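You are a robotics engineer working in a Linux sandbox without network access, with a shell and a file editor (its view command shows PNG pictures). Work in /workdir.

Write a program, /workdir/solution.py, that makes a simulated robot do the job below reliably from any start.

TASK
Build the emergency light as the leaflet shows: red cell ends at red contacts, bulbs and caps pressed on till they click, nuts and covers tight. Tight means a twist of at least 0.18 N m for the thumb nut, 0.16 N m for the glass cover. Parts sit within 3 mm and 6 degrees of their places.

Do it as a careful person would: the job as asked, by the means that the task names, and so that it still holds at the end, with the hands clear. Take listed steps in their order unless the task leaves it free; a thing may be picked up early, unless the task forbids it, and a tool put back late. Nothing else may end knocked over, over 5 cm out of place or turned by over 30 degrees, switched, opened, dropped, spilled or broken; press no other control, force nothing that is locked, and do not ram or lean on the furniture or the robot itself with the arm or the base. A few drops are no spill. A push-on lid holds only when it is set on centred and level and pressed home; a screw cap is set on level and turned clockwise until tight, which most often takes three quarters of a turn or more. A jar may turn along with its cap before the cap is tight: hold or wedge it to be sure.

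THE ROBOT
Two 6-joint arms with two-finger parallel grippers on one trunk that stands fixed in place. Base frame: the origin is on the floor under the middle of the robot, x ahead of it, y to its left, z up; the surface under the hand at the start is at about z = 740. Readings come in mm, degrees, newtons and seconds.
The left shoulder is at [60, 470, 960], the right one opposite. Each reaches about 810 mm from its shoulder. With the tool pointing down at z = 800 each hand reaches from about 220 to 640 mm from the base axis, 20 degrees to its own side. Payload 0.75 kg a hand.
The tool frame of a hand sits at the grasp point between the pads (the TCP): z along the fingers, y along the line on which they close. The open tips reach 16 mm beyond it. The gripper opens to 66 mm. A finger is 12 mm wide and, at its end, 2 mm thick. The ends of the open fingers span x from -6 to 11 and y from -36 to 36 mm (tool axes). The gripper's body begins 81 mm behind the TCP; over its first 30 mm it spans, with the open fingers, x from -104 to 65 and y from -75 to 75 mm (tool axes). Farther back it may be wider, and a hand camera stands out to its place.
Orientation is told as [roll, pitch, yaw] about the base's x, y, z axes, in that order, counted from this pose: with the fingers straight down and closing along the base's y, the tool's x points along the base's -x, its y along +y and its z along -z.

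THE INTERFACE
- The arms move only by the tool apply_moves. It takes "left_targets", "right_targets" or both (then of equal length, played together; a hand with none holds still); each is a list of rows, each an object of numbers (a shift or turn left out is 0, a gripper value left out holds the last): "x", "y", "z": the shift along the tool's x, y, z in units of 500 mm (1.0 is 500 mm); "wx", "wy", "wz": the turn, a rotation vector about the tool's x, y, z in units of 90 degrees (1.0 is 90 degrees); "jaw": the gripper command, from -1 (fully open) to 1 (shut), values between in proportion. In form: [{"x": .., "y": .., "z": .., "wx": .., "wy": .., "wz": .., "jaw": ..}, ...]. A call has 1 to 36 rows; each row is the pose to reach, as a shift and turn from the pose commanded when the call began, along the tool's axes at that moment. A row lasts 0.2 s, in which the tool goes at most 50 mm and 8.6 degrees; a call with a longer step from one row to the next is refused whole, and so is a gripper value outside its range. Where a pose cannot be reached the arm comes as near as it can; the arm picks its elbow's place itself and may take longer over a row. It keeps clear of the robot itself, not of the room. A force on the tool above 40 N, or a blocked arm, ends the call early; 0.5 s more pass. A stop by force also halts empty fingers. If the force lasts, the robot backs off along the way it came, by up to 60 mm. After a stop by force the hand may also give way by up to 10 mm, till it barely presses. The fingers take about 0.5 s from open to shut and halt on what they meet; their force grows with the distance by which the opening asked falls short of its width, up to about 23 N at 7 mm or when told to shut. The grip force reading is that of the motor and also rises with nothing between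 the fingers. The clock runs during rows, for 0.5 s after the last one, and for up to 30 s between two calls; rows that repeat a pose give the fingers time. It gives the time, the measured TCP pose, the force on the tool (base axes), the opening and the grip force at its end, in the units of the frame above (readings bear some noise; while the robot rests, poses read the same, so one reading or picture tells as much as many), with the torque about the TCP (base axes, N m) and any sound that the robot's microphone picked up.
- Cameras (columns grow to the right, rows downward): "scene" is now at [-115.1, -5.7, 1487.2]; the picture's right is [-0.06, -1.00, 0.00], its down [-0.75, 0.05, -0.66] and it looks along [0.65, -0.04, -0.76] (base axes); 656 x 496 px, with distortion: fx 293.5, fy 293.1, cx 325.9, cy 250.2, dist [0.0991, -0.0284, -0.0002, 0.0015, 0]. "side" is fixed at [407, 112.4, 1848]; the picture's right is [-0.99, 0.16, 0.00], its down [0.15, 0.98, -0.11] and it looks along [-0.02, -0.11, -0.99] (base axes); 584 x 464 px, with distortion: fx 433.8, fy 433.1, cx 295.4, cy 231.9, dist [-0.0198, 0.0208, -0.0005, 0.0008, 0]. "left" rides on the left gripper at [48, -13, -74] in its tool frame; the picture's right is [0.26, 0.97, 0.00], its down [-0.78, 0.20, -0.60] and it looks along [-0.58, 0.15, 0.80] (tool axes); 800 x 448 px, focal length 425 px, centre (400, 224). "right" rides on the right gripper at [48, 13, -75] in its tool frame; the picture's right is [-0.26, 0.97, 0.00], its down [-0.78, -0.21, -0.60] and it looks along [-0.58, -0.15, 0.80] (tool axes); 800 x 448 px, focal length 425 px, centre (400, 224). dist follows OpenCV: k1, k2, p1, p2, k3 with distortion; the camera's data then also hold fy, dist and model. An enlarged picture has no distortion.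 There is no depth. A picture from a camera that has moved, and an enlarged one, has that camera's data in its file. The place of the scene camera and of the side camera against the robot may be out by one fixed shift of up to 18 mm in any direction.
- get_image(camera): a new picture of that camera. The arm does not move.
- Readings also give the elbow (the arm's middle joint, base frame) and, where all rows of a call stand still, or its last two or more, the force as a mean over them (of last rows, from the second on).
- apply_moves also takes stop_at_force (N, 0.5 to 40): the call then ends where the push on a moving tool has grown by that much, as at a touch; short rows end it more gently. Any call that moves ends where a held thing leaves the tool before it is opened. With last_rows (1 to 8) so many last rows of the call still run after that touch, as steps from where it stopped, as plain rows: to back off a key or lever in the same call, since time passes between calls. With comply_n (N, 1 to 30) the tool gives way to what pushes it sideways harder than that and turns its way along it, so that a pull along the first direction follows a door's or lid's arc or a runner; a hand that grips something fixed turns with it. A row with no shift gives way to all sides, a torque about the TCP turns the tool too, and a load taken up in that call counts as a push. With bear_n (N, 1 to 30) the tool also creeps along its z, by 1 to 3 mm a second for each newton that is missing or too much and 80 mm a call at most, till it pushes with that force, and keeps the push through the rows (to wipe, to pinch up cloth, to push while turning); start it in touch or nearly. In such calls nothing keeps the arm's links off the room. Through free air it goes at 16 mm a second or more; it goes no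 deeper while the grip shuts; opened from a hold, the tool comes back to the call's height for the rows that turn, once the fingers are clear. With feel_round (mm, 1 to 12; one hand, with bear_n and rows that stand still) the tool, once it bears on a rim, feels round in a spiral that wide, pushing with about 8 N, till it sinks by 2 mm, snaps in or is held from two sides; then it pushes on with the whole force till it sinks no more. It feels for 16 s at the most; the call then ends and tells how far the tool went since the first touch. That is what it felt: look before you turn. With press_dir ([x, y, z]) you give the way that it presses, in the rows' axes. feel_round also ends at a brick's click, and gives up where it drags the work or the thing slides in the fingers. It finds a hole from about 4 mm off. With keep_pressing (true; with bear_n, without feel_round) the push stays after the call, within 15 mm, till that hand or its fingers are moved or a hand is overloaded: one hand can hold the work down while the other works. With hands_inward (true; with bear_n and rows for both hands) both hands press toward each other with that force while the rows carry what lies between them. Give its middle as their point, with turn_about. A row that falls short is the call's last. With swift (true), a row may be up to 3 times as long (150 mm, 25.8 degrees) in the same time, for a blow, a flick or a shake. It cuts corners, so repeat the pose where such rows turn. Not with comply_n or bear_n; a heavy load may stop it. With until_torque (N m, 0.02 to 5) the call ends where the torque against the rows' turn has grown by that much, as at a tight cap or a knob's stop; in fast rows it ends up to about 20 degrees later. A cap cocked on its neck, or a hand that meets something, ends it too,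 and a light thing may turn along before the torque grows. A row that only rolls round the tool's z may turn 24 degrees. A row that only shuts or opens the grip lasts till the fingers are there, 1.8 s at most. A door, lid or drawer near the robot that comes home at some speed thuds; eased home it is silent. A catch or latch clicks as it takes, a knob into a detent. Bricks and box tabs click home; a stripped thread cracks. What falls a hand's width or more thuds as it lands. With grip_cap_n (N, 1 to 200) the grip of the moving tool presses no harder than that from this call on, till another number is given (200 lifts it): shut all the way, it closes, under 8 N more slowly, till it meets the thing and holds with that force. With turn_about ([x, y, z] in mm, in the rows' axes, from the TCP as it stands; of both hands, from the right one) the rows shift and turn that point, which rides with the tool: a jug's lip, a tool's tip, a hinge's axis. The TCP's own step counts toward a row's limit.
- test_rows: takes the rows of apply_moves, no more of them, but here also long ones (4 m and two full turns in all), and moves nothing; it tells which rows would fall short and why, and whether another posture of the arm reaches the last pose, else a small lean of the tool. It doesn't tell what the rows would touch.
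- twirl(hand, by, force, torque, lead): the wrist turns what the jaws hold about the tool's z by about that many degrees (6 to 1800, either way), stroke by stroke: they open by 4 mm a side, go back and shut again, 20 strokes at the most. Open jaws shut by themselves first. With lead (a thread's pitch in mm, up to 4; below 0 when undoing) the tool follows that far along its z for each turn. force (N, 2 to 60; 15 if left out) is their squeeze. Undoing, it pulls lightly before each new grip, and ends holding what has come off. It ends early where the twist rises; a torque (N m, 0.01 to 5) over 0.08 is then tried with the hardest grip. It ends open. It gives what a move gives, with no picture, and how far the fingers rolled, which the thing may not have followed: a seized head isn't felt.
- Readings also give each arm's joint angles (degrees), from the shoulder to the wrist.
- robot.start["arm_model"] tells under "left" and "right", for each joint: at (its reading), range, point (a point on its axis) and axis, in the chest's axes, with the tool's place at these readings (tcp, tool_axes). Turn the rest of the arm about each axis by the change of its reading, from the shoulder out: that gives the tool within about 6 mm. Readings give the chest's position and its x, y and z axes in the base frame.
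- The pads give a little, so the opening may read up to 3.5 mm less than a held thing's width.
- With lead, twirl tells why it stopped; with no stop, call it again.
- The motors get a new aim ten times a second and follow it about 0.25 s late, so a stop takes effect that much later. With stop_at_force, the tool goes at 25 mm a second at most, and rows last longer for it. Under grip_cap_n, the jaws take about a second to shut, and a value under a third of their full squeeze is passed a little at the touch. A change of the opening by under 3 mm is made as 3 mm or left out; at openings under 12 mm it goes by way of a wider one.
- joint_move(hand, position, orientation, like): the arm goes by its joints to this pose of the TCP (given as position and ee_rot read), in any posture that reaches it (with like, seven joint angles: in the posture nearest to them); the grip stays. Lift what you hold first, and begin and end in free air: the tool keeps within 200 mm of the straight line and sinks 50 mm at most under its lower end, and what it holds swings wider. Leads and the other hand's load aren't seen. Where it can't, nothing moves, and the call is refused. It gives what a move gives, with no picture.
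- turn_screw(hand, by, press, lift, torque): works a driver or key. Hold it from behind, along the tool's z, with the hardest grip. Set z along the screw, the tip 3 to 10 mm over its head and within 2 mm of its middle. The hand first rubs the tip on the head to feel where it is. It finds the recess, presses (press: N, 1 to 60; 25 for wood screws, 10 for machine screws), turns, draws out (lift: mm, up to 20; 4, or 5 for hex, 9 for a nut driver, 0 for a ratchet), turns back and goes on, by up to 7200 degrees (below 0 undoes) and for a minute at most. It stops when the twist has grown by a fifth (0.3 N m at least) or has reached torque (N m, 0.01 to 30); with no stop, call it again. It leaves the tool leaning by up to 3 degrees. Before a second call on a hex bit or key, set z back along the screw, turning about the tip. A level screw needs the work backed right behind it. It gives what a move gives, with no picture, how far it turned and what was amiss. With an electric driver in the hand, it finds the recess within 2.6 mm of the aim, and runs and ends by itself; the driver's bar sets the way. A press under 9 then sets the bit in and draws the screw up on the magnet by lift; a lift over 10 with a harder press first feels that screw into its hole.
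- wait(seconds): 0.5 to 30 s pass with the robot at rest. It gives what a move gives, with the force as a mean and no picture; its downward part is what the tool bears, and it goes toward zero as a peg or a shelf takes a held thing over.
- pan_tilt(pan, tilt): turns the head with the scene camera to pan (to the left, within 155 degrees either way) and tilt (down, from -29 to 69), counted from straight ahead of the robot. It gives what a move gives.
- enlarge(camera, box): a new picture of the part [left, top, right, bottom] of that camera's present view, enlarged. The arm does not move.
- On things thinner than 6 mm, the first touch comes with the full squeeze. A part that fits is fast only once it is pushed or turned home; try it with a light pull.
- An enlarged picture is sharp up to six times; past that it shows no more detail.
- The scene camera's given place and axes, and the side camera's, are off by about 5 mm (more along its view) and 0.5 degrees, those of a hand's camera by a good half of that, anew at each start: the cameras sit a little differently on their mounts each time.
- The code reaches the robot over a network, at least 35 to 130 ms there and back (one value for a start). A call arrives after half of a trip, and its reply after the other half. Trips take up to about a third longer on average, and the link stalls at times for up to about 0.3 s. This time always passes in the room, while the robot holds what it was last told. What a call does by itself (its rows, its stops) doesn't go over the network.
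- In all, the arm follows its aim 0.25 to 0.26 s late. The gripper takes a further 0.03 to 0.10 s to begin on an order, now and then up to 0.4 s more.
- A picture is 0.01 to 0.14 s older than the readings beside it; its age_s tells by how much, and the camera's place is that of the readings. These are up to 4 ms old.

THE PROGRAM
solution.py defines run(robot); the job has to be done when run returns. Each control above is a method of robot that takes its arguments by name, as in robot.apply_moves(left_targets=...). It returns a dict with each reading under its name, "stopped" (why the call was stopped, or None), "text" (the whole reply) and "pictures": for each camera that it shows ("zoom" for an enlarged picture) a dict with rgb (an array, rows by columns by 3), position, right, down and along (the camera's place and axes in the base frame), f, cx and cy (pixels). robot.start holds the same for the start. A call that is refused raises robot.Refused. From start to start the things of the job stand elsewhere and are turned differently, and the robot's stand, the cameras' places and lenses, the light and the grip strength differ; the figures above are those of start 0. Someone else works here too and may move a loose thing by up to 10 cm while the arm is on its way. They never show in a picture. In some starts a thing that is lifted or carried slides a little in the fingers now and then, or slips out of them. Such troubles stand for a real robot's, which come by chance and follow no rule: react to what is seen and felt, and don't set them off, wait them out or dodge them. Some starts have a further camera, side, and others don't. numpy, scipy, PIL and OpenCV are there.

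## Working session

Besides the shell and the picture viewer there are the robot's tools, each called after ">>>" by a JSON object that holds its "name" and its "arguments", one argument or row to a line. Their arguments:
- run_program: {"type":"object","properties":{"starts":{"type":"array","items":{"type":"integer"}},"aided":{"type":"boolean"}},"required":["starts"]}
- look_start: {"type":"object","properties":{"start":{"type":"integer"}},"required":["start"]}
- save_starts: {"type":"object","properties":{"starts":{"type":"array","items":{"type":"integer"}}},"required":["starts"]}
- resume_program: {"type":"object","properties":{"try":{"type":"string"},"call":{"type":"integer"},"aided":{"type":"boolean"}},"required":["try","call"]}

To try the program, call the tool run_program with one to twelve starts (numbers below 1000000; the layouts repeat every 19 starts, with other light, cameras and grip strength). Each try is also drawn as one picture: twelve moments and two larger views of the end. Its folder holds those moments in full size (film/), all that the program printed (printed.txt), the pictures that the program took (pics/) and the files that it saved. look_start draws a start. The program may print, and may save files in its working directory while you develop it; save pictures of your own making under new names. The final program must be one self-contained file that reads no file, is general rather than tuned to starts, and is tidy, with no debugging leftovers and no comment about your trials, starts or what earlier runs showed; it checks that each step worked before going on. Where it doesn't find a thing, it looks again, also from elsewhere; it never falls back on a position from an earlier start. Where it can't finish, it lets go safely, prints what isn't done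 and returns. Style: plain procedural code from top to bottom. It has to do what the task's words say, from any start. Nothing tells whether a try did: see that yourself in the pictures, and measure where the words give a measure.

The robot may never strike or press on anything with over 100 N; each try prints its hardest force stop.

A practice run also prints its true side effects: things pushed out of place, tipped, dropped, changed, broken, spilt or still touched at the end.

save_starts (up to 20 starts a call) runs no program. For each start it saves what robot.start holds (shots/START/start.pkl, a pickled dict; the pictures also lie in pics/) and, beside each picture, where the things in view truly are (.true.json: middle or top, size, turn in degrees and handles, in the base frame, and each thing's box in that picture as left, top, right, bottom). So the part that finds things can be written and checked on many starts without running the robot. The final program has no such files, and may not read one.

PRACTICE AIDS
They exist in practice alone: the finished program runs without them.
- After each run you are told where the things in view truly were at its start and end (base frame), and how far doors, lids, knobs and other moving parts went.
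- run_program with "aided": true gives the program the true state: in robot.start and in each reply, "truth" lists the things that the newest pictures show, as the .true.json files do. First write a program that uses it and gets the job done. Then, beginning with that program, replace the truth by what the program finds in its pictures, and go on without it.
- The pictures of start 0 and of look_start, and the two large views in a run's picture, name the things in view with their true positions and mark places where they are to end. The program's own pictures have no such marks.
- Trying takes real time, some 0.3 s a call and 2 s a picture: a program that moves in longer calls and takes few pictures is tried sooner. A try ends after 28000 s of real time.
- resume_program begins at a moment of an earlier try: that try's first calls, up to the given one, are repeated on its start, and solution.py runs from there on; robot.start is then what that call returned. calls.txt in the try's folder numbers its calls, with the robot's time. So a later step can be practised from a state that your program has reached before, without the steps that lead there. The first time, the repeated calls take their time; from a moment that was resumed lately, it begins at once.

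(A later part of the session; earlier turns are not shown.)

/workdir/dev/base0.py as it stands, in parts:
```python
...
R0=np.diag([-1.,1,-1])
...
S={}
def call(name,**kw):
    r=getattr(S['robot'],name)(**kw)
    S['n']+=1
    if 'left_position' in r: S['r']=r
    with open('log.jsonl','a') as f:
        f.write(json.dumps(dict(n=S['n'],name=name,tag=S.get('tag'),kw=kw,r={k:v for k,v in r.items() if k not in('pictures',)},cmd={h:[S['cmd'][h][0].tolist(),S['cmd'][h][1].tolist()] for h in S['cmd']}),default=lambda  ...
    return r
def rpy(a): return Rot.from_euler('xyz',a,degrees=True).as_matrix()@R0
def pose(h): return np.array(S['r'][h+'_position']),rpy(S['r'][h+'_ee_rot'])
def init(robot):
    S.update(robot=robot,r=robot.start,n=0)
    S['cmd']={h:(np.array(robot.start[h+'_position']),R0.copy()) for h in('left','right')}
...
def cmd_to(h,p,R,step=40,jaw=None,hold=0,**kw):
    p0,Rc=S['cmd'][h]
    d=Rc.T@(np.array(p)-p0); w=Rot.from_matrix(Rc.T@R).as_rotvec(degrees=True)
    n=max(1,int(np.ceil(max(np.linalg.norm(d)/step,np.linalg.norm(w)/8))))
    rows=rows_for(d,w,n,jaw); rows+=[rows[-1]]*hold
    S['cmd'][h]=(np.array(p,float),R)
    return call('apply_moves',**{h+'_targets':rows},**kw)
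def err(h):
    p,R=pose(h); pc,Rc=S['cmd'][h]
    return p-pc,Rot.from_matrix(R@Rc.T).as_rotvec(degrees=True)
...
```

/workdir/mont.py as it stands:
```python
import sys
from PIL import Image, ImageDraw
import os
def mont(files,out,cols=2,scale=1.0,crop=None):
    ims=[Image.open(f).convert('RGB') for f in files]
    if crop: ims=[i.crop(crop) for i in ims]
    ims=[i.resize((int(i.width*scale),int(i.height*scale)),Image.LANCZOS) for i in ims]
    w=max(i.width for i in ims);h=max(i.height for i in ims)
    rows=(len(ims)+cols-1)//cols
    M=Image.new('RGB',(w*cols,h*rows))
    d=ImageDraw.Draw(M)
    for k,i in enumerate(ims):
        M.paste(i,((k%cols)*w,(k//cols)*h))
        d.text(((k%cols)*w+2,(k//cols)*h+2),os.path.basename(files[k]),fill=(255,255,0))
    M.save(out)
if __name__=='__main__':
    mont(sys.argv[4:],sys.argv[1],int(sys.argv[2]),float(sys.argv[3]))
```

```bash
cd /workdir; d=$(ls -d runs/*|tail -1); ls $d; cat $d/printed.txt
```

```text
calls.txt
film
film.png
log.jsonl
pics
printed.txt
solution.py
go 2 [-23.5  18.7  21.2] [ 0.5  0.3 -0.3] [-6.2, 7.4, 0.7] [51.0, 61.2, 0.0, 15.5, -0.1, 103.9, 50.6] None
wait 3 [-23.4  18.7  21.2] [ 0.5  0.3 -0.3] [-5.2, 7.1, 0.4] [51.0, 61.2, 0.0, 15.5, -0.1, 103.9, 50.6] None
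wait 4 [-23.2  18.7  21.1] [ 0.5  0.3 -0.2] [-4.0, 4.9, 1.2] [50.9, 61.3, 0.0, 15.4, -0.1, 104.0, 50.6] None
ax0 1 5 [-24.2  18.7  21. ] [ 0.6  0.3 -0.2] [-5.3, 5.7, 1.4] [50.9, 61.3, 0.0, 15.4, -0.1, 104.0, 50.6] None
ax0 2 6 [-25.7  19.8  13. ] [ 1.2   0.9  -0.31] [7.6, -9.1, 1.2] [50.9, 61.4, 0.0, 16.9, -0.1, 103.3, 50.5] None
ax0 3 7 [-26.3  20.2  12.9] [ 1.2   0.9  -0.31] [6.5, -8.3, 0.6] [50.8, 61.4, 0.0, 16.9, -0.1, 103.3, 50.5] None
ax0 4 8 [-26.9  20.6  11.5] [ 1.3   0.9  -0.31] [8.0, -11.3, 0.6] [50.8, 61.3, 0.0, 17.3, -0.1, 103.0, 50.4] None
ax0 5 9 [-27.8  20.6  11.5] [ 1.3   0.9  -0.31] [8.6, -10.3, 1.5] [50.8, 61.3, 0.0, 17.3, -0.1, 103.0, 50.4] None
ax0 6 10 [-27.3  21.   13.5] [ 1.1   0.7  -0.31] [-5.9, 7.4, -3.0] [50.6, 61.4, 0.0, 16.8, -0.1, 103.2, 50.3] None
ax0 8 11 [-28.5  21.4  16.3] [ 0.9  0.6 -0.3] [1.4, -0.8, 1.2] [50.6, 61.4, 0.0, 16.2, -0.1, 103.5, 50.2] None
ax0 10 12 [-29.4  21.2  19. ] [ 0.6  0.3 -0.2] [-8.7, 8.6, 0.1] [50.5, 61.6, 0.0, 15.2, -0.1, 103.9, 50.2] None
ax0 9 13 [-28.5  21.3  18.5] [ 0.7  0.4 -0.2] [2.2, -3.1, 3.9] [50.5, 61.9, 0.0, 14.6, -0.1, 104.2, 50.2] None
ax0 8 14 [-29.   22.7   4.9] [ 1.7   1.3  -0.22] [10.9, -13.1, -2.9] [50.5, 61.9, 0.0, 17.5, -0.1, 102.8, 50.2] None
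ax0 7 15 [-28.4  23.5   3.7] [ 1.8   1.3  -0.22] [16.9, -19.1, -0.4] [50.5, 60.6, 0.0, 20.1, -0.1, 101.5, 50.2] None
ax0 6 16 [-28.3  24.1   3.3] [ 1.8   1.4  -0.22] [19.2, -21.9, 0.8] [50.5, 59.8, 0.0, 21.9, -0.1, 100.6, 50.2] None
ax0 5 17 [-27.7  24.7   4.2] [ 1.7   1.3  -0.22] [8.6, -10.9, -3.2] [50.5, 58.6, 0.0, 23.9, -0.1, 99.6, 50.3] None
ax0 4 18 [-27.5  24.6   4. ] [ 1.8   1.3  -0.22] [20.9, -24.8, 0.6] [50.6, 58.5, 0.0, 24.3, -0.1, 99.4, 50.3] None
ax0 3 19 [-27.6  24.3   4. ] [ 1.8   1.3  -0.22] [20.6, -24.7, 0.7] [50.7, 58.2, 0.0, 25.0, -0.1, 99.1, 50.4] None
ax0 2 20 [-27.5  25.2   3.7] [ 1.8   1.3  -0.22] [22.1, -25.8, 0.4] [50.7, 57.3, 0.0, 26.7, -0.1, 98.3, 50.4] None
ax0 1 21 [-27.7  23.9   3.8] [ 1.8   1.3  -0.22] [7.1, -10.0, -4.0] [50.9, 57.3, 0.0, 26.6, -0.1, 98.3, 50.6] None
ax0 0 22 [-27.6  23.5   3.7] [ 1.8   1.3  -0.22] [22.0, -25.9, 0.9] [51.0, 57.0, 0.0, 27.2, -0.1, 98.0, 50.7] None
ax1 1 23 [-28.1  23.1   4.4] [ 1.8   1.3  -0.22] [21.7, -26.9, 2.4] [51.0, 56.7, 0.0, 27.6, -0.1, 97.8, 50.7] None
ax1 2 24 [-28.6  23.    5.7] [ 1.7   1.3  -0.22] [21.6, -27.7, 2.3] [51.0, 56.0, 0.0, 28.8, -0.1, 97.4, 50.7] None
ax1 3 25 [-29.7  22.9   5.3] [ 1.8   1.3  -0.22] [22.1, -27.2, 1.9] [51.0, 55.4, 0.0, 30.2, -0.1, 96.7, 50.7] None
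ax1 4 26 [-29.7  22.    5.3] [ 1.8   1.3  -0.22] [21.4, -27.1, 2.0] [51.0, 55.3, 0.0, 30.2, -0.1, 96.7, 50.7] None
ax1 5 27 [-29.8  21.6   4.3] [ 1.8   1.3  -0.22] [21.8, -28.3, 0.4] [51.0, 54.9, 0.0, 31.2, -0.1, 96.1, 50.7] None
ax1 6 28 [-30.5  21.3   5.1] [ 1.7   1.2  -0.32] [22.3, -27.4, 2.0] [51.0, 54.2, 0.0, 32.5, -0.1, 95.5, 50.6] None
ax1 8 29 [-30.3  21.4   5.4] [ 1.8   1.3  -0.22] [22.1, -27.4, 1.3] [50.8, 53.6, 0.0, 33.5, -0.1, 95.1, 50.5] None
ax1 10 30 [-29.7  21.5   5.9] [ 1.8   1.3  -0.22] [22.5, -27.4, 2.2] [50.7, 52.9, 0.0, 34.7, -0.1, 94.5, 50.4] None
ax1 9 31 [-29.7  22.5   6.1] [ 1.8   1.3  -0.22] [4.6, -5.9, -3.5] [50.6, 52.9, 0.0, 34.7, -0.1, 94.5, 50.4] None
ax1 8 32 [-29.6  23.4   6.4] [ 1.7   1.2  -0.22] [4.2, -5.8, -4.0] [50.6, 52.9, 0.0, 34.7, -0.1, 94.5, 50.4] None
ax1 7 33 [-29.3  23.8   8.1] [ 1.5   1.1  -0.21] [-6.1, 8.8, -6.3] [50.6, 52.9, 0.0, 34.3, -0.1, 94.6, 50.4] None
ax1 6 34 [-28.3  23.6  13.5] [ 1.1   0.8  -0.21] [-11.3, 13.3, -6.0] [50.6, 52.9, 0.0, 33.2, -0.1, 95.2, 50.4] None
ax1 5 35 [-28.1  24.6  14.1] [ 1.1   0.7  -0.21] [-12.3, 15.6, -5.8] [50.6, 53.0, 0.0, 33.1, -0.1, 95.2, 50.4] None
ax1 4 36 [-27.3  24.6  17.3] [ 0.8  0.5 -0.2] [-15.3, 19.5, -5.1] [50.6, 53.0, 0.0, 32.4, -0.1, 95.6, 50.4] None
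ax1 3 37 [-27.   24.9  19.4] [ 0.6  0.3 -0.2] [-17.8, 22.1, -5.3] [50.7, 53.2, 0.0, 31.6, -0.1, 95.9, 50.4] None
ax1 2 38 [-27.4  25.3  19.5] [ 0.6  0.3 -0.2] [-17.1, 21.5, -4.3] [50.7, 53.3, 0.0, 31.4, -0.1, 96.1, 50.5] None
ax1 1 39 [-26.9  24.1  19.3] [ 0.6  0.3 -0.2] [-16.8, 21.4, -4.9] [50.8, 54.3, 0.0, 29.4, -0.1, 97.0, 50.5] None
ax1 0 40 [-27.1  24.1  19.8] [ 0.6  0.3 -0.2] [-17.5, 22.3, -4.9] [50.9, 54.7, 0.0, 28.6, -0.1, 97.4, 50.6] None
ax2 1 41 [-27.1  24.   19.8] [ 0.6  0.3 -0.2] [-18.3, 22.6, -4.0] [50.9, 54.9, 0.0, 28.1, -0.1, 97.7, 50.6] None
ax2 2 42 [-27.1  23.2  19.6] [ 0.7  0.3 -0.2] [-16.8, 21.7, -4.4] [51.0, 55.4, 0.0, 27.0, -0.1, 98.4, 50.7] None
ax2 3 43 [-27.   22.9  19.3] [ 0.7  0.4 -0.2] [-15.5, 20.8, -4.1] [51.0, 55.8, 0.0, 26.0, -0.1, 99.0, 50.7] None
ax2 4 44 [-27.1  22.9  18.3] [ 0.7  0.4 -0.2] [-2.9, 3.7, -0.7] [51.0, 55.8, 0.0, 26.0, -0.1, 98.9, 50.7] None
ax2 5 45 [-27.4  23.3  17.3] [ 0.8  0.4 -0.2] [-8.6, 10.6, -3.7] [51.0, 55.8, 0.0, 26.0, -0.1, 99.1, 50.7] None
ax2 6 46 [-27.4  23.3  16.3] [ 0.8  0.4 -0.2] [-7.6, 11.1, -2.4] [51.0, 55.8, 0.0, 26.0, -0.1, 99.1, 50.7] None
ax2 8 47 [-27.8  23.   19.1] [ 0.7  0.4 -0.2] [-15.4, 20.3, -4.7] [51.0, 55.9, 0.0, 24.9, -0.1, 100.0, 50.7] None
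ax2 10 48 [-27.7  23.4  19.6] [ 0.7  0.3 -0.3] [-14.7, 20.0, -4.3] [51.0, 56.2, 0.0, 23.8, -0.1, 100.8, 50.7] None
ax2 9 49 [-27.7  23.4  20.6] [ 0.7  0.3 -0.3] [-3.5, 3.7, 1.2] [51.0, 56.2, 0.0, 23.9, -0.1, 100.7, 50.7] None
ax2 8 50 [-27.3  22.7  20.8] [ 0.6  0.3 -0.3] [5.6, -7.0, 5.1] [51.0, 56.1, 0.0, 24.1, -0.1, 100.4, 50.7] None
ax2 7 51 [-27.3  22.7  21.7] [ 0.6  0.3 -0.3] [-6.0, 7.5, 0.9] [51.0, 56.2, 0.0, 24.0, -0.1, 100.4, 50.7] None
ax2 6 52 [-27.   22.3  22.5] [ 0.5  0.2 -0.3] [1.7, -1.7, 3.6] [51.0, 56.2, 0.0, 24.1, -0.1, 100.3, 50.7] None
ax2 5 53 [-27.2  22.5  23.3] [ 0.5  0.2 -0.3] [1.8, -1.3, 4.7] [51.0, 56.2, 0.0, 24.1, -0.1, 100.2, 50.7] None
ax2 4 54 [-27.   22.3  20.2] [ 0.6  0.3 -0.3] [6.8, -7.5, 4.5] [51.0, 56.1, 0.0, 25.1, -0.1, 99.5, 50.7] None
ax2 3 55 [-27.1  22.2  19.2] [ 0.7  0.4 -0.3] [7.6, -10.0, 4.0] [51.0, 56.1, 0.0, 25.5, -0.1, 99.2, 50.7] None
ax2 2 56 [-27.5  22.8  16.7] [ 0.9  0.6 -0.3] [10.5, -13.2, 4.0] [51.0, 56.0, 0.0, 26.3, -0.1, 98.8, 50.7] None
ax2 1 57 [-27.5  22.8  17.6] [ 0.9  0.6 -0.3] [-2.4, 4.1, 0.7] [51.0, 56.1, 0.0, 26.2, -0.1, 98.8, 50.7] None
ax2 0 58 [-27.2  22.4  18.5] [ 0.8  0.5 -0.3] [3.3, -5.1, 3.5] [51.0, 56.0, 0.0, 26.3, -0.1, 98.6, 50.7] None
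yaw 1 59 [-27.2  22.2  16.4] [ 0.79  0.51 -0.3 ] [10.4, -12.0, 4.2] [51.0, 56.0, 0.0, 26.7, -0.1, 98.2, 51.6] None
yaw 2 60 [-27.6  22.7  14.2] [ 1.08  0.63 -0.41] [12.6, -16.0, 3.5] [51.0, 56.0, 0.0, 27.3, -0.1, 98.0, 52.6] None
yaw 3 61 [-28.   22.3  14.2] [ 0.97  0.75 -0.51] [1.9, -1.8, -0.6] [51.0, 56.0, 0.0, 27.3, 0.0, 98.0, 53.5] None
yaw 2 62 [-28.4  22.7  15.4] [1.07 0.84 0.19] [-13.0, 17.1, -4.3] [51.0, 56.0, 0.0, 26.9, 0.0, 98.5, 53.2] None
yaw 1 63 [-28.2  22.   13.5] [ 0.88  0.91 -0.11] [-5.9, 7.0, -3.3] [51.0, 56.0, 0.0, 27.3, 0.2, 97.9, 51.9] None
yaw 0 64 [-27.8  22.5  13.6] [1.1  0.7  0.09] [-8.2, 10.9, -4.3] [51.0, 56.0, 0.0, 27.3, -0.1, 98.0, 51.0] None
roll 1 65 [-27.1  23.3  19.7] [ 0.2  0.5 -0. ] [-15.6, 20.5, -4.8] [51.0, 56.7, 0.0, 24.7, -0.3, 99.9, 51.0] None
roll 2 66 [-27.4  23.5  20. ] [ 0.5  0.3 -0. ] [-12.9, 15.8, -1.5] [51.4, 59.1, 0.0, 19.9, -1.4, 103.1, 51.0] None
roll 3 67 [-27.7  24.7  18.5] [ 0.3  0.5 -0. ] [-5.6, 8.2, -0.9] [51.4, 61.5, 0.0, 15.5, -1.7, 106.0, 51.0] None
roll 2 68 [-27.5  23.4  15.5] [ 1.2   0.6  -0.01] [2.1, -3.9, 0.0] [51.5, 62.4, 0.0, 14.3, -1.5, 106.2, 51.0] None
roll 1 69 [-29.6  22.    5.1] [ 1.8   1.3  -0.22] [-1.0, 0.0, -5.6] [51.5, 59.4, 0.0, 22.3, -0.7, 101.3, 51.1] None
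roll 0 70 [-29.9  22.5   4.9] [ 1.7   1.   -0.21] [20.8, -26.5, 1.9] [51.3, 56.1, 0.0, 28.7, -0.2, 97.1, 51.0] None
pitch 1 71 [-29.6  21.5  19.4] [ 0.6   0.3  -0.21] [-16.5, 21.0, -4.1] [51.0, 56.4, 0.0, 25.4, 0.7, 99.5, 50.8] None
pitch 2 72 [-29.1  22.   19.5] [ 0.6   0.1  -0.22] [-16.8, 19.2, -3.4] [50.7, 57.6, 0.0, 23.1, 1.3, 101.1, 50.7] None
pitch 3 73 [-29.2  21.6  19.9] [ 0.5   0.4  -0.23] [-5.7, 6.3, 0.9] [50.4, 61.8, 0.0, 14.7, 2.4, 106.1, 50.7] None
pitch 2 74 [-28.6  23.5   4.1] [ 1.6   1.5  -0.08] [14.7, -18.3, -2.3] [50.4, 60.3, 0.0, 20.8, 1.8, 102.4, 50.6] None
pitch 1 75 [-27.6  24.3   4.4] [ 1.7   1.5  -0.05] [19.5, -23.3, 0.9] [50.6, 58.5, 0.0, 24.3, 0.9, 100.1, 50.6] None
pitch 0 76 [-28.2  23.9   5.5] [ 1.3   1.3  -0.11] [21.7, -25.8, 0.8] [50.9, 56.1, 0.0, 28.7, 0.2, 97.1, 50.8] None
[440, 0, 900][0, 0, 0] 77 [-27.9  23.9   5.3] [ 1.4   1.2  -0.11] [20.5, -27.3, 1.8] [51.7, 52.9, 0.0, 34.9, 0.1, 94.1, 51.6] None
[440, 0, 860][0, 0, 0] 79 [-29.3  25.4   7.5] [ 1.2   1.1  -0.01] [18.5, -23.1, -0.3] [51.7, 52.2, 0.0, 43.6, 0.1, 85.9, 51.6] None
[400, 0, 950][0, 0, 0] 81 [-29.8  22.8   1.8] [ 2.    1.39 -0.42] [1.2, 0.6, -7.3] [55.3, 44.8, 0.0, 41.3, 0.0, 96.4, 54.7] None
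[490, -60, 900][0, 0, 60] 83 [-96.1  66.6  56.4] [  0.26   0.33 -44.9 ] [-5.8, 10.4, -1.2] [54.2, 57.7, 0.0, 15.7, 0.0, 107.1, 69.2] None
[490, 60, 900][0, 0, -60] 85 [-13.5  32.6  42.1] [  0.7    1.75 -44.88] [21.2, -18.1, 2.4] [42.2, 51.1, 0.0, 31.3, -0.1, 99.4, -62.7] None
[560, 0, 900][0, 0, -120] 87 [-80.4  82.8  55.9] [0.4  0.36 7.6 ] [-9.7, 9.5, -1.5] [42.7, 57.5, 0.0, 16.1, -0.1, 106.9, -69.8] None
[400, 0, 900][0, 0, 0] 89 [-79.9  61.6  47. ] [1.46 0.69 7.29] [11.0, -17.6, 1.0] [57.5, 28.2, 0.0, 71.4, -0.1, 82.1, 64.8] None
[480, 0, 900][0, 20, 0] 91 [-81.   72.8  55.6] [ 0.57 -0.06  7.7 ] [-19.6, 19.3, -4.6] [43.8, 49.0, 0.0, 35.0, 16.0, 108.5, 55.0] None
[260, 0, 900][0, 0, 0] 93 [-79.   44.1  48.7] [1.58 0.4  7.  ] [4.8, -17.0, 1.5] [74.1, 19.8, 0.0, 84.4, 0.1, 77.5, 81.1] None
[260, 0, 850][0, 0, 0] 95 [-78.6  44.1  60.6] [0.1  0.01 7.1 ] [1.9, -2.8, 5.8] [74.1, 21.1, 0.0, 90.1, 0.0, 69.0, 81.2] None
[280, 30, 850][0, 0, -70] 97 [-82.9  46.   50. ] [1.35 0.16 7.3 ] [4.7, -15.6, -0.8] [70.9, 18.1, 0.0, 96.9, -0.2, 66.3, 8.3] None
[280, 250, 850][0, 0, 0] 99 [-109.3   43.    56.8] [-0.19 -0.21  6.9 ] [4.6, -8.4, -1.5] [58.0, -20.4, 0.0, 141.6, -0.1, 58.6, 64.9] None
[250, 320, 820][0, 0, 0] 101 [-108.4   25.4   65.1] [ 0.01 -0.1   7.3 ] [3.6, -7.7, 1.2] [56.8, -31.0, 0.0, 153.9, 0.0, 57.0, 64.1] None
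[470, 270, 850][0, 0, 0] 103 [-108.3   53.4   61.2] [-0.22  0.29  7.3 ] [-9.9, 3.5, -1.7] [25.7, 2.8, 0.0, 116.3, 0.4, 61.1, 32.8] None
[540, 390, 820][0, 0, 0] 105 [-128.    59.3   62. ] [-0.36  0.88  7.5 ] [-10.8, 0.5, 1.3] [3.1, 8.9, 0.0, 114.5, 0.6, 57.4, 10.3] None
[440, 0, 900][0, 0, 0] 108 [ -7.2 -17.3   7.2] [-0.   0.2  0.2] [0.7, 1.2, 2.8] [50.5, 62.5, 0.0, 15.7, 0.2, 102.0, 50.2] None
[440, 0, 860][0, 0, 0] 110 [-11.7 -22.7 -14.5] [-2.2   2.1   0.24] [0.9, 1.0, -4.1] [50.5, 60.4, 0.0, 31.7, 0.2, 90.9, 50.2] None
[400, 0, 950][0, 0, 0] 112 [ -7.7 -18.4 -13.1] [-2.    1.69  0.33] [0.8, -0.2, -6.9] [53.6, 51.5, 0.0, 31.5, 0.2, 99.6, 53.3] None
[490, -60, 900][0, 0, 60] 114 [ -8.8 -17.6   2.5] [-0.85  0.72 -0.1 ] [-14.5, -13.0, -2.6] [43.0, 55.3, 0.0, 30.8, -0.2, 95.1, -16.9] None
[490, 60, 900][0, 0, -60] 116 [  -9.2 -122.8    1.7] [ -0.09   1.06 104.5 ] [-8.1, -7.3, -0.1] [44.1, 63.3, 0.0, 15.3, -0.2, 102.3, -0.4] None
[560, 0, 900][0, 0, 120] 118 [-78.7 -62.4  -5.1] [ -1.29   0.03 -72.4 ] [5.4, 4.8, -0.8] [44.1, 64.0, 0.0, 15.2, -0.2, 102.1, -3.6] None
[400, 0, 900][0, 0, 0] 120 [ 78.8 -59.5  -1.7] [-0.35  0.86 44.1 ] [-5.2, -5.5, -0.2] [44.4, 63.7, 0.0, 15.2, 0.0, 102.1, 0.3] None
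[480, 0, 900][0, 20, 0] 122 [ -1.2 -59.5  -1.3] [  7.35 -18.14  43.68] [-5.2, -4.1, -0.8] [44.5, 63.7, 0.0, 15.1, 0.0, 102.2, 0.3] None
[260, 0, 900][0, 0, 0] 124 [  69.5 -203.8  -73.6] [  7.24 -17.96  43.49] [8.5, 8.0, -4.9] [44.8, 11.5, 0.0, 127.7, -0.7, 22.0, 1.4] None
[260, 0, 850][0, 0, 0] 126 [  79.5 -193.1  -67.5] [  7.35 -18.37  43.76] [-5.9, -6.3, 4.2] [44.8, 20.5, 0.0, 125.7, -1.0, 14.6, 1.6] None
[280, -30, 850][0, 0, 70] 128 [  93.6 -168.7  -59.9] [  7.74 -18.51  43.56] [-8.4, -6.4, 2.2] [40.2, 21.6, 0.0, 121.0, 4.6, 17.9, -78.0] None
[280, -230, 850][0, 0, 0] 130 [ 230.2 -110.2  -61.5] [  7.74 -18.66  44.07] [-10.7, -2.3, 3.2] [11.6, 29.8, 0.0, 105.8, 21.9, 29.6, -50.8] None
[340, -220, 810][0, 0, 0] 132 [212.8 -64.6 -37.8] [  7.82 -18.62  43.99] [-11.8, -3.5, 2.4] [17.2, 39.5, 0.0, 90.6, 16.5, 33.4, -39.8] None
[470, -270, 850][0, 0, 0] 134 [200.6  22.7   0.2] [  7.94 -18.34  43.55] [-25.6, -8.7, -0.9] [17.3, 60.7, 0.0, 32.3, 9.7, 69.9, -28.8] None
[330, -327, 820][0, 0, 0] 136 [287.1 -44.8 -58.4] [  8.44 -17.26  43.43] [18.6, 1.7, -7.4] [5.6, 48.6, 0.0, 74.2, 17.9, 44.6, -49.7] None
```

```bash
cd /workdir; cat > dev/kin.py <<'EOF'
SIDE={'left':1.,'right':-1.}
UPPER,FORE,HAND,BEND=305.94,300.,200.,11.31
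def rot(axis,deg): return Rot.from_rotvec(np.array(axis,float)*deg,degrees=True).as_matrix()
def fk(h,q):
    s=SIDE[h]
    A=rot([0,0,-s],q[0]); B=A@rot([0,1,0],q[1]+BEND); C=A@rot([0,1,0],q[1]+q[2])
    D=C@rot([0,0,s],-q[3]*SG[0])@rot([0,1,0],q[4])
    w=np.array([60,470*s,960])+B[:,2]*UPPER+C[:,2]*FORE
    E=D@rot([0,0,-s],q[5])
    return w+E[:,2]*HAND,E
SG=[1]
def ik(h,p,R):
    s=SIDE[h]
    w=np.array(p)-R[:,2]*HAND-np.array([60,470*s,960])
    q0=-s*np.degrees(np.arctan2(w[1],w[0])); r=np.hypot(w[0],w[1]); L=np.linalg.norm(w)
    b=np.degrees(np.arccos(np.clip((L*L-UPPER**2-FORE**2)/(2*UPPER*FORE),-1,1)))
    q1=np.degrees(np.arctan2(r,w[2])-np.arctan2(FORE*np.sin(np.radians(b)),UPPER+FORE*np.cos(np.radians(b))))-BEND
    q2=b+BEND
    M=(rot([0,0,-s],q0)@rot([0,1,0],q1+q2)).T@R
    a,b,c=Rot.from_matrix(M).as_euler('ZYZ',degrees=True)
    return np.array([q0,q1,q2,-s*a*SG[0],b,-s*c])
EOF
cat > /tmp/t.py <<'EOF'
exec(open('dev/base0.py').read()); exec(open('dev/kin.py').read())
L=[json.loads(l) for l in open('runs/004_start0/log.jsonl')]
for l in L[70::4]:
    r=l['r']
    if 'left_position' not in r: continue
    for h in SIDE:
        q=np.delete(r[h+'_joint angles'],2); p,R=fk(h,q)
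        print(h,q,p-r[h+'_position'],Rot.from_matrix(R@rpy(r[h+'_ee_rot']).T).as_rotvec(degrees=True),ik(h,r[h+'_position'],rpy(r[h+'_ee_rot']))-q)
for l in L:
    if l['n'] in(83,116): print(l['r']['text'])
EOF
python3 /tmp/t.py; python3 mont.py v/a.png 3 0.8 runs/004_start0/pics/{078,080,082,090,094,096,100,102,104,109,111,115}_*.png
```

```text
left [51.  56.4 25.4  0.7 99.5 50.8] [-0.12 -0.24 -0.5 ] [-0.03  0.06 -0.1 ] [-0.   -0.07  0.04 -0.06  0.02  0.09]
right [ 20.3 -18.  119.7   0.1  79.1  20.1] [ 0.26 -0.19 -0.36] [-0.08  0.08 -0.02] [ 0.02 -0.12  0.04  0.05 -0.02 -0.01]
left [ 50.6  58.5  24.3   0.9 100.1  50.6] [-0.04 -0.32 -0.93] [-0.03  0.03 -0.1 ] [-0.01 -0.09 -0.01 -0.04  0.1   0.08]
right [ 20.3 -18.  119.7   0.1  79.1  20.1] [ 0.26 -0.19 -0.36] [-0.08  0.08 -0.02] [ 0.02 -0.12  0.04  0.05 -0.02 -0.01]
left [51.7 52.2 43.6  0.1 85.9 51.6] [ 0.04 -0.07 -1.27] [ 0.07  0.03 -0.08] [-0.01 -0.17  0.07  0.02  0.02  0.07]
right [ 20.3 -18.  119.7   0.1  79.1  20.1] [ 0.26 -0.19 -0.36] [-0.08  0.08 -0.02] [ 0.02 -0.12  0.04  0.05 -0.02 -0.01]
left [ 54.2  57.7  15.7   0.  107.1  69.2] [ 0.34 -0.03 -1.1 ] [ 0.04  0.09 -0.1 ] [ 0.04 -0.47  0.72 -0.05 -0.34  0.13]
right [ 20.3 -18.  119.7   0.1  79.1  20.1] [ 0.26 -0.19 -0.36] [-0.08  0.08 -0.02] [ 0.02 -0.12  0.04  0.05 -0.02 -0.01]
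left [ 42.7  57.5  16.1  -0.1 106.9 -69.8] [ 0.49  0.01 -0.6 ] [ 0.03 -0.08 -0.07] [ 0.01 -0.08  0.04  0.09  0.08  0.1 ]
right [ 20.3 -18.  119.7   0.1  79.1  20.1] [ 0.26 -0.19 -0.46] [-0.08  0.08 -0.02] [ 0.02 -0.12  0.02  0.05 -0.   -0.01]
left [ 43.8  49.   35.   16.  108.5  55. ] [ 0.19 -0.5  -0.66] [ 0.    0.08 -0.03] [-0.01 -0.29  0.4  -0.07 -0.17 -0.03]
right [ 20.3 -18.  119.7   0.1  79.1  20.1] [ 0.26 -0.19 -0.46] [-0.08  0.08 -0.02] [ 0.02 -0.12  0.02  0.05 -0.   -0.01]
left [74.1 21.1 90.1  0.  69.  81.2] [-0.04 -0.13 -0.8 ] [0.09 0.04 0.  ] [-0.   -0.14  0.05 -0.02 -0.02  0.  ]
right [ 20.3 -18.  119.7   0.1  79.1  20.1] [ 0.26 -0.19 -0.46] [-0.08  0.08 -0.02] [ 0.02 -0.12  0.02  0.05 -0.   -0.01]
left [ 58.  -20.4 141.6  -0.1  58.6  64.9] [ 0.29 -0.06 -0.11] [ 0.05  0.04 -0.05] [ 0.07 -0.11  0.06 -0.01 -0.02  0.13]
right [ 20.3 -18.  119.7   0.1  79.   20.1] [ 0.58 -0.07 -0.46] [-0.05 -0.01 -0.02] [ 0.02 -0.12  0.02  0.05  0.1  -0.01]
left [ 25.7   2.8 116.3   0.4  61.1  32.8] [ 0.55 -0.22 -0.39] [ 0.01  0.06 -0.01] [ 0.02 -0.17  0.13 -0.02 -0.02  0.04]
right [ 20.3 -18.  119.7   0.1  79.   20.1] [ 0.58 -0.07 -0.46] [-0.05 -0.01 -0.02] [ 0.02 -0.12  0.02  0.05  0.1  -0.01]
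left [ 25.5 -43.8 125.9   0.4  98.3  32.9] [ 0.02 -0.32  0.3 ] [-0.02  0.05 -0.06] [-0.06 -0.07  0.09 -0.04 -0.06 -0.01]
right [ 20.3 -18.  119.7   0.1  79.   20.1] [ 0.58 -0.07 -0.46] [-0.05  0.09 -0.02] [ 0.05 -0.19  0.07  0.01  0.01  0.03]
time: 76.1
left_position: [393.9, 6.6, 956.4]
left_ee_rot: [0.4, 0.1, 15.1]
left_wrist_force: [-5.8, 10.4, -1.2]
left_torque: [-0.3, -0.15, -0.05]
left_finger_gap: 66.0
left_gripper_force: 0.1
left_joint angles: [54.2, 57.7, 0.0, 15.7, 0.0, 107.1, 69.2]
left_elbow: [227.0, 237.9, 1069.9]
left hand out of reach, approached as far as the arm can: row 3 (row 3: the arm is stretched; short by 15.0 mm and 7.0 degrees)
right_position: [299.1, -380.9, 1003.4]
right_ee_rot: [-0.1, 0.7, 0.2]
right_wrist_force: [0.5, 0.5, -0.9]
right_torque: [-0.04, 0.01, -0.03]
right_finger_gap: 66.0
right_gripper_force: 0.1
right_joint angles: [20.3, -18.0, 0.0, 119.7, 0.1, 79.1, 20.1]
right_elbow: [26.1, -483.1, 1263.9]
left joints allow a turn about the tool's z of: [240.0, -100.0]
chest position: [-0.1, 0.1, 960.0]
chest axes: [[1.0, 0.0, 0.0], [0.0, 1.0, 0.0], [0.0, 0.0, 1.0]]
head pan, tilt: [-3.6, 49.0]
time: 113.5
left_position: [177.5, 412.4, 1060.9]
left_ee_rot: [-0.1, 0.3, 7.3]
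left_wrist_force: [2.3, 0.3, -2.7]
left_torque: [-0.15, -0.15, -0.02]
left_finger_gap: 66.0
left_gripper_force: 0.2
left_joint angles: [25.6, -43.9, 0.0, 125.6, 0.3, 98.5, 32.9]
left_elbow: [-89.0, 541.1, 1217.0]
right_position: [480.8, -62.8, 901.7]
right_ee_rot: [-0.2, 0.9, 44.5]
right_wrist_force: [-8.1, -7.3, -0.1]
right_torque: [0.19, -0.22, 0.02]
right_finger_gap: 66.0
right_gripper_force: 0.1
right_joint angles: [44.1, 63.3, 0.0, 15.3, -0.2, 102.3, -0.4]
right_elbow: [272.0, -265.1, 1042.0]
right hand out of reach, approached as far as the arm can: row 3 (row 3: the arm is stretched; short by 9.0 mm and 8.0 degrees)
right joints allow a turn about the tool's z of: [170.0, -170.0]
chest position: [-0.1, 0.1, 960.0]
chest axes: [[1.0, 0.0, 0.0], [0.0, 1.0, 0.0], [0.0, 0.0, 1.0]]
head pan, tilt: [-3.6, 49.0]Traceback (most recent call last):
  File "/workdir/mont.py", line 17, in <module>
    mont(sys.argv[4:],sys.argv[1],int(sys.argv[2]),float(sys.argv[3]))
    ~~~~^^^^^^^^^^^^^^^^^^^^^^^^^^^^^^^^^^^^^^^^^^^^^^^^^^^^^^^^^^^^^^
  File "/workdir/mont.py", line 5, in mont
    ims=[Image.open(f).convert('RGB') for f in files]
         ~~~~~~~~~~^^^
    fp = builtins.open(filename, "rb")
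FileNotFoundError: [Errno 2] No such file or directory: 'runs/004_start0/pics/078_*.png'
```

View /workdir/v/a.png

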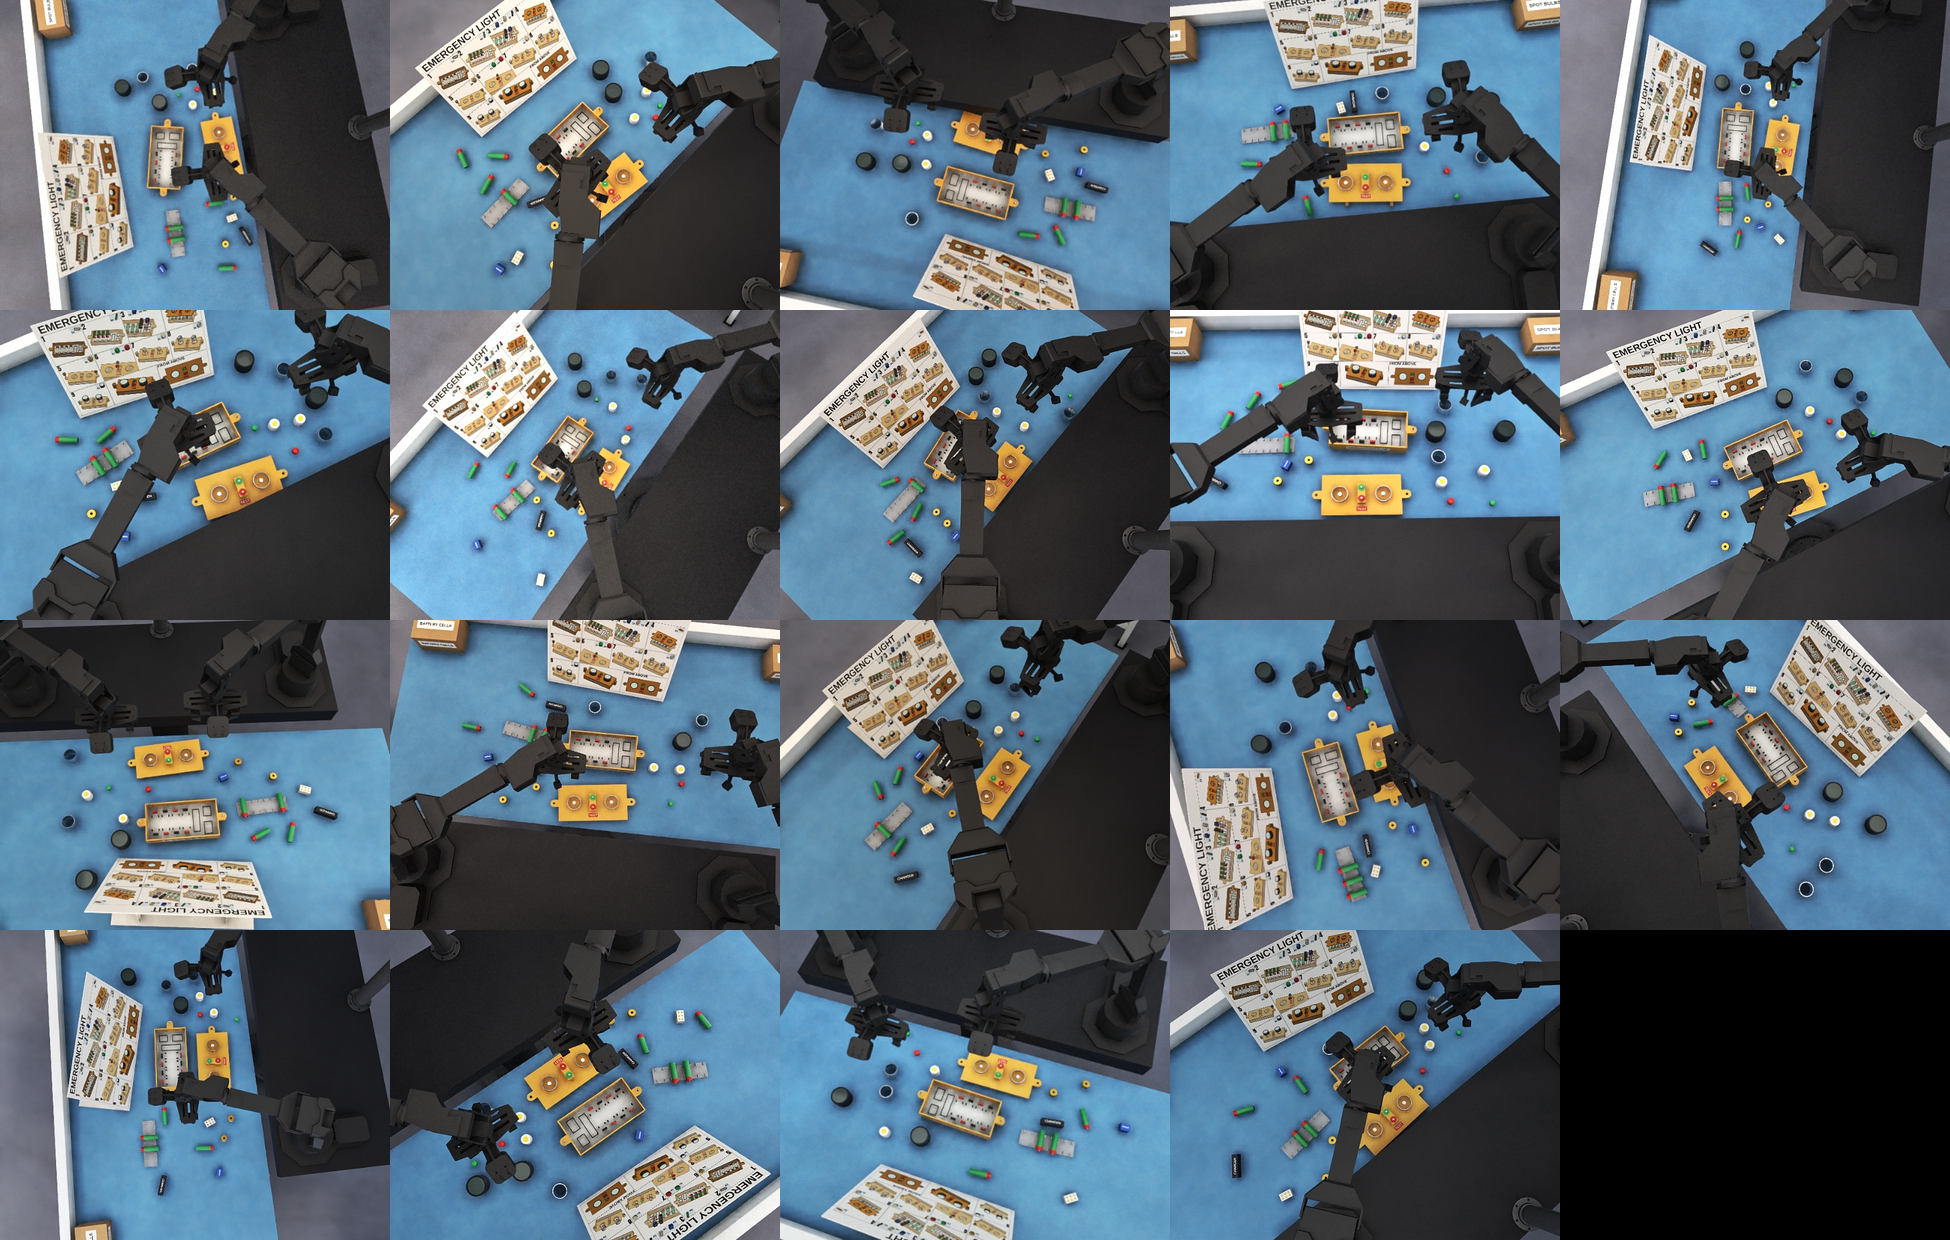

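```bash
cd /workdir; ls runs/004_start0/pics | grep png | tr '\n' ' '; python3 mont.py v/a.png 2 1 $(ls runs/004_start0/pics/*png | sed -n '5p;6p;12p;18p;20p;23p')
```

```text
000_left.png 000_right.png 000_scene.png 000_side.png 091_left.png 093_left.png 096_left.png 098_left.png 101_left.png 103_left.png 106_left.png 108_left.png 110_left.png 113_left.png 115_left.png 118_left.png 120_left.png 122_left.png 125_left.png 129_right.png 131_right.png 133_right.png 135_right.png 138_right.png 140_right.png 142_right.png 144_right.png 146_right.png 149_right.png 151_right.png 153_right.png 156_right.png 158_right.png 160_right.png 
```

View /workdir/v/a.png

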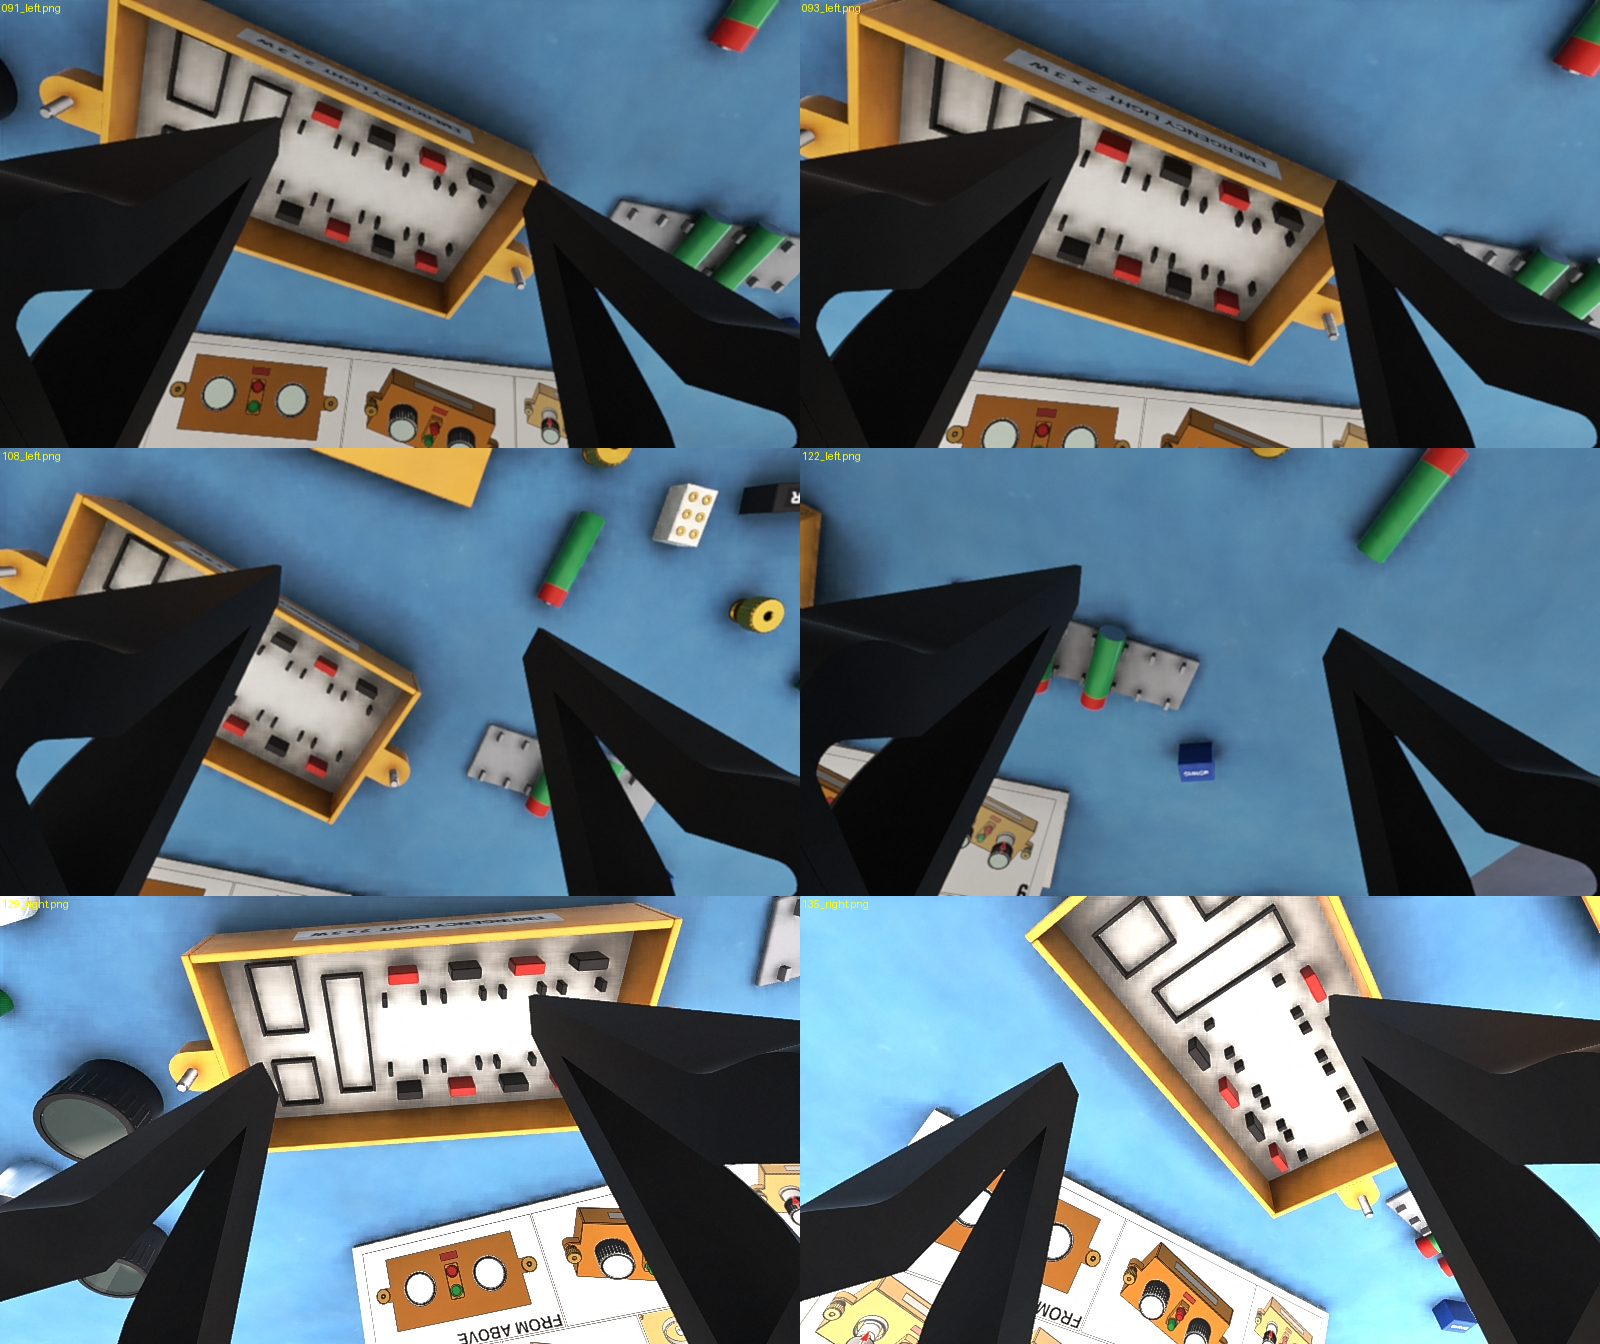

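```bash
cd /workdir; cat > /tmp/t.py <<'EOF'
exec(open('dev/base0.py').read()); exec(open('dev/kin.py').read())
import pickle
from scipy.optimize import least_squares
L=[json.loads(l)['r'] for l in open('runs/004_start0/log.jsonl')]
L=[r for r in L if 'left_position' in r][70:]
L+=[pickle.load(open(f'shots/{s}/start.pkl','rb')) for s in range(19)]
D={}
for r in L:
    for h in SIDE: D[(h,tuple(r[h+'_joint angles']))]=r
def res(x):
    global UPPER,FORE,HAND,BEND
    UPPER,FORE,HAND,BEND=x[:4]
    o=[]
    for (h,q),r in D.items():
        p,R=fk(h,np.delete(q,2)); o+=list(p+[x[4],0,x[5]]-r[h+'_position'])
    return np.array(o)
s=least_squares(res,[305.94,300,200,11.31,0,0]); print(s.x,s.fun.std())
s=least_squares(lambda x:res(list(x)+[0,0]),[305.94,300,200,11.31]); print(s.x,s.fun.std())
for s in range(5):
    m=pickle.load(open(f'shots/{s}/start.pkl','rb'))['arm_model']['left']; P=np.array(m['point'])
    print(np.linalg.norm(P[3]-P[1]),np.linalg.norm(P[5]-P[3]),np.linalg.norm(P[5]-m['tcp']),np.degrees(np.arccos((P[3]-P[1])[2]/np.linalg.norm(P[3]-P[1])))-m['at'][1])
EOF
python3 /tmp/t.py
```

```text
[305.82 300.1  199.6   11.22   0.01  -0.05] 0.24679071519090515
[305.81 300.1  199.65  11.22] 0.24682973491550558
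305.88733219929196 299.9266743722539 199.82962743297102 11.231946288890136
305.823870879956 299.99283324772944 199.7202293209178 11.219379436081624
305.8423940528847 300.0116164417638 199.72929179266623 11.228318940671137
305.83500453676004 299.9648979464097 199.72894131797725 11.233689951368497
305.8550473672128 300.0454965501066 199.82287156379275 11.222652334160047
```

```bash
cd /workdir; sed -i 's/^UPPER,FORE,HAND,BEND=.*/UPPER,FORE,HAND,BEND=305.83,300.05,199.7,11.22/' dev/kin.py; cat > dev/e2.py <<'EOF'
def rq(h): return ik(h,*pose(h))
def jm(h,p,a):
    r=call('joint_move',hand=h,position=list(map(float,p)),orientation=list(map(float,a)))
    S['cmd'][h]=(np.array(p,float),rpy(a)); return r
def run(robot):
    init(robot)
    r=jm('right',[300,-380,1000],[0,0,0]); print(r['text'])
    h='left'
    def show(t):
        e=err(h); r=S['r']; print(t,S['n'],'dq',rq(h)-ik(h,*S['cmd'][h]),'e',e[0],e[1],r[h+'_wrist_force'],r[h+'_torque'],r['stopped'] or '')
    for P in ([380.,60,880],[400.,330,830]):
        jm(h,P,[0,0,0]); show('jm')
        call('wait',seconds=2); show('wait')
        q0=ik(h,P,R0); print(q0)
        for j,unit in enumerate((0.1,0.15,0.4,0.4,0.4,0.4)):
            for d in (1,2,3,4,6,5,4,3,2,1,0,-2,0):
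                q=q0.copy(); q[j]+=d*unit
                cmd_to(h,*fk(h,q)); show(f'j{j} {d*unit:5.2f} {(rq(h)-q0)[j]:5.2f}')
    print(call('test_rows',left_targets=[{'x':-1.0}]))
EOF
cat dev/base0.py dev/kin.py dev/e2.py > solution.py
```

```text
(no output)
```

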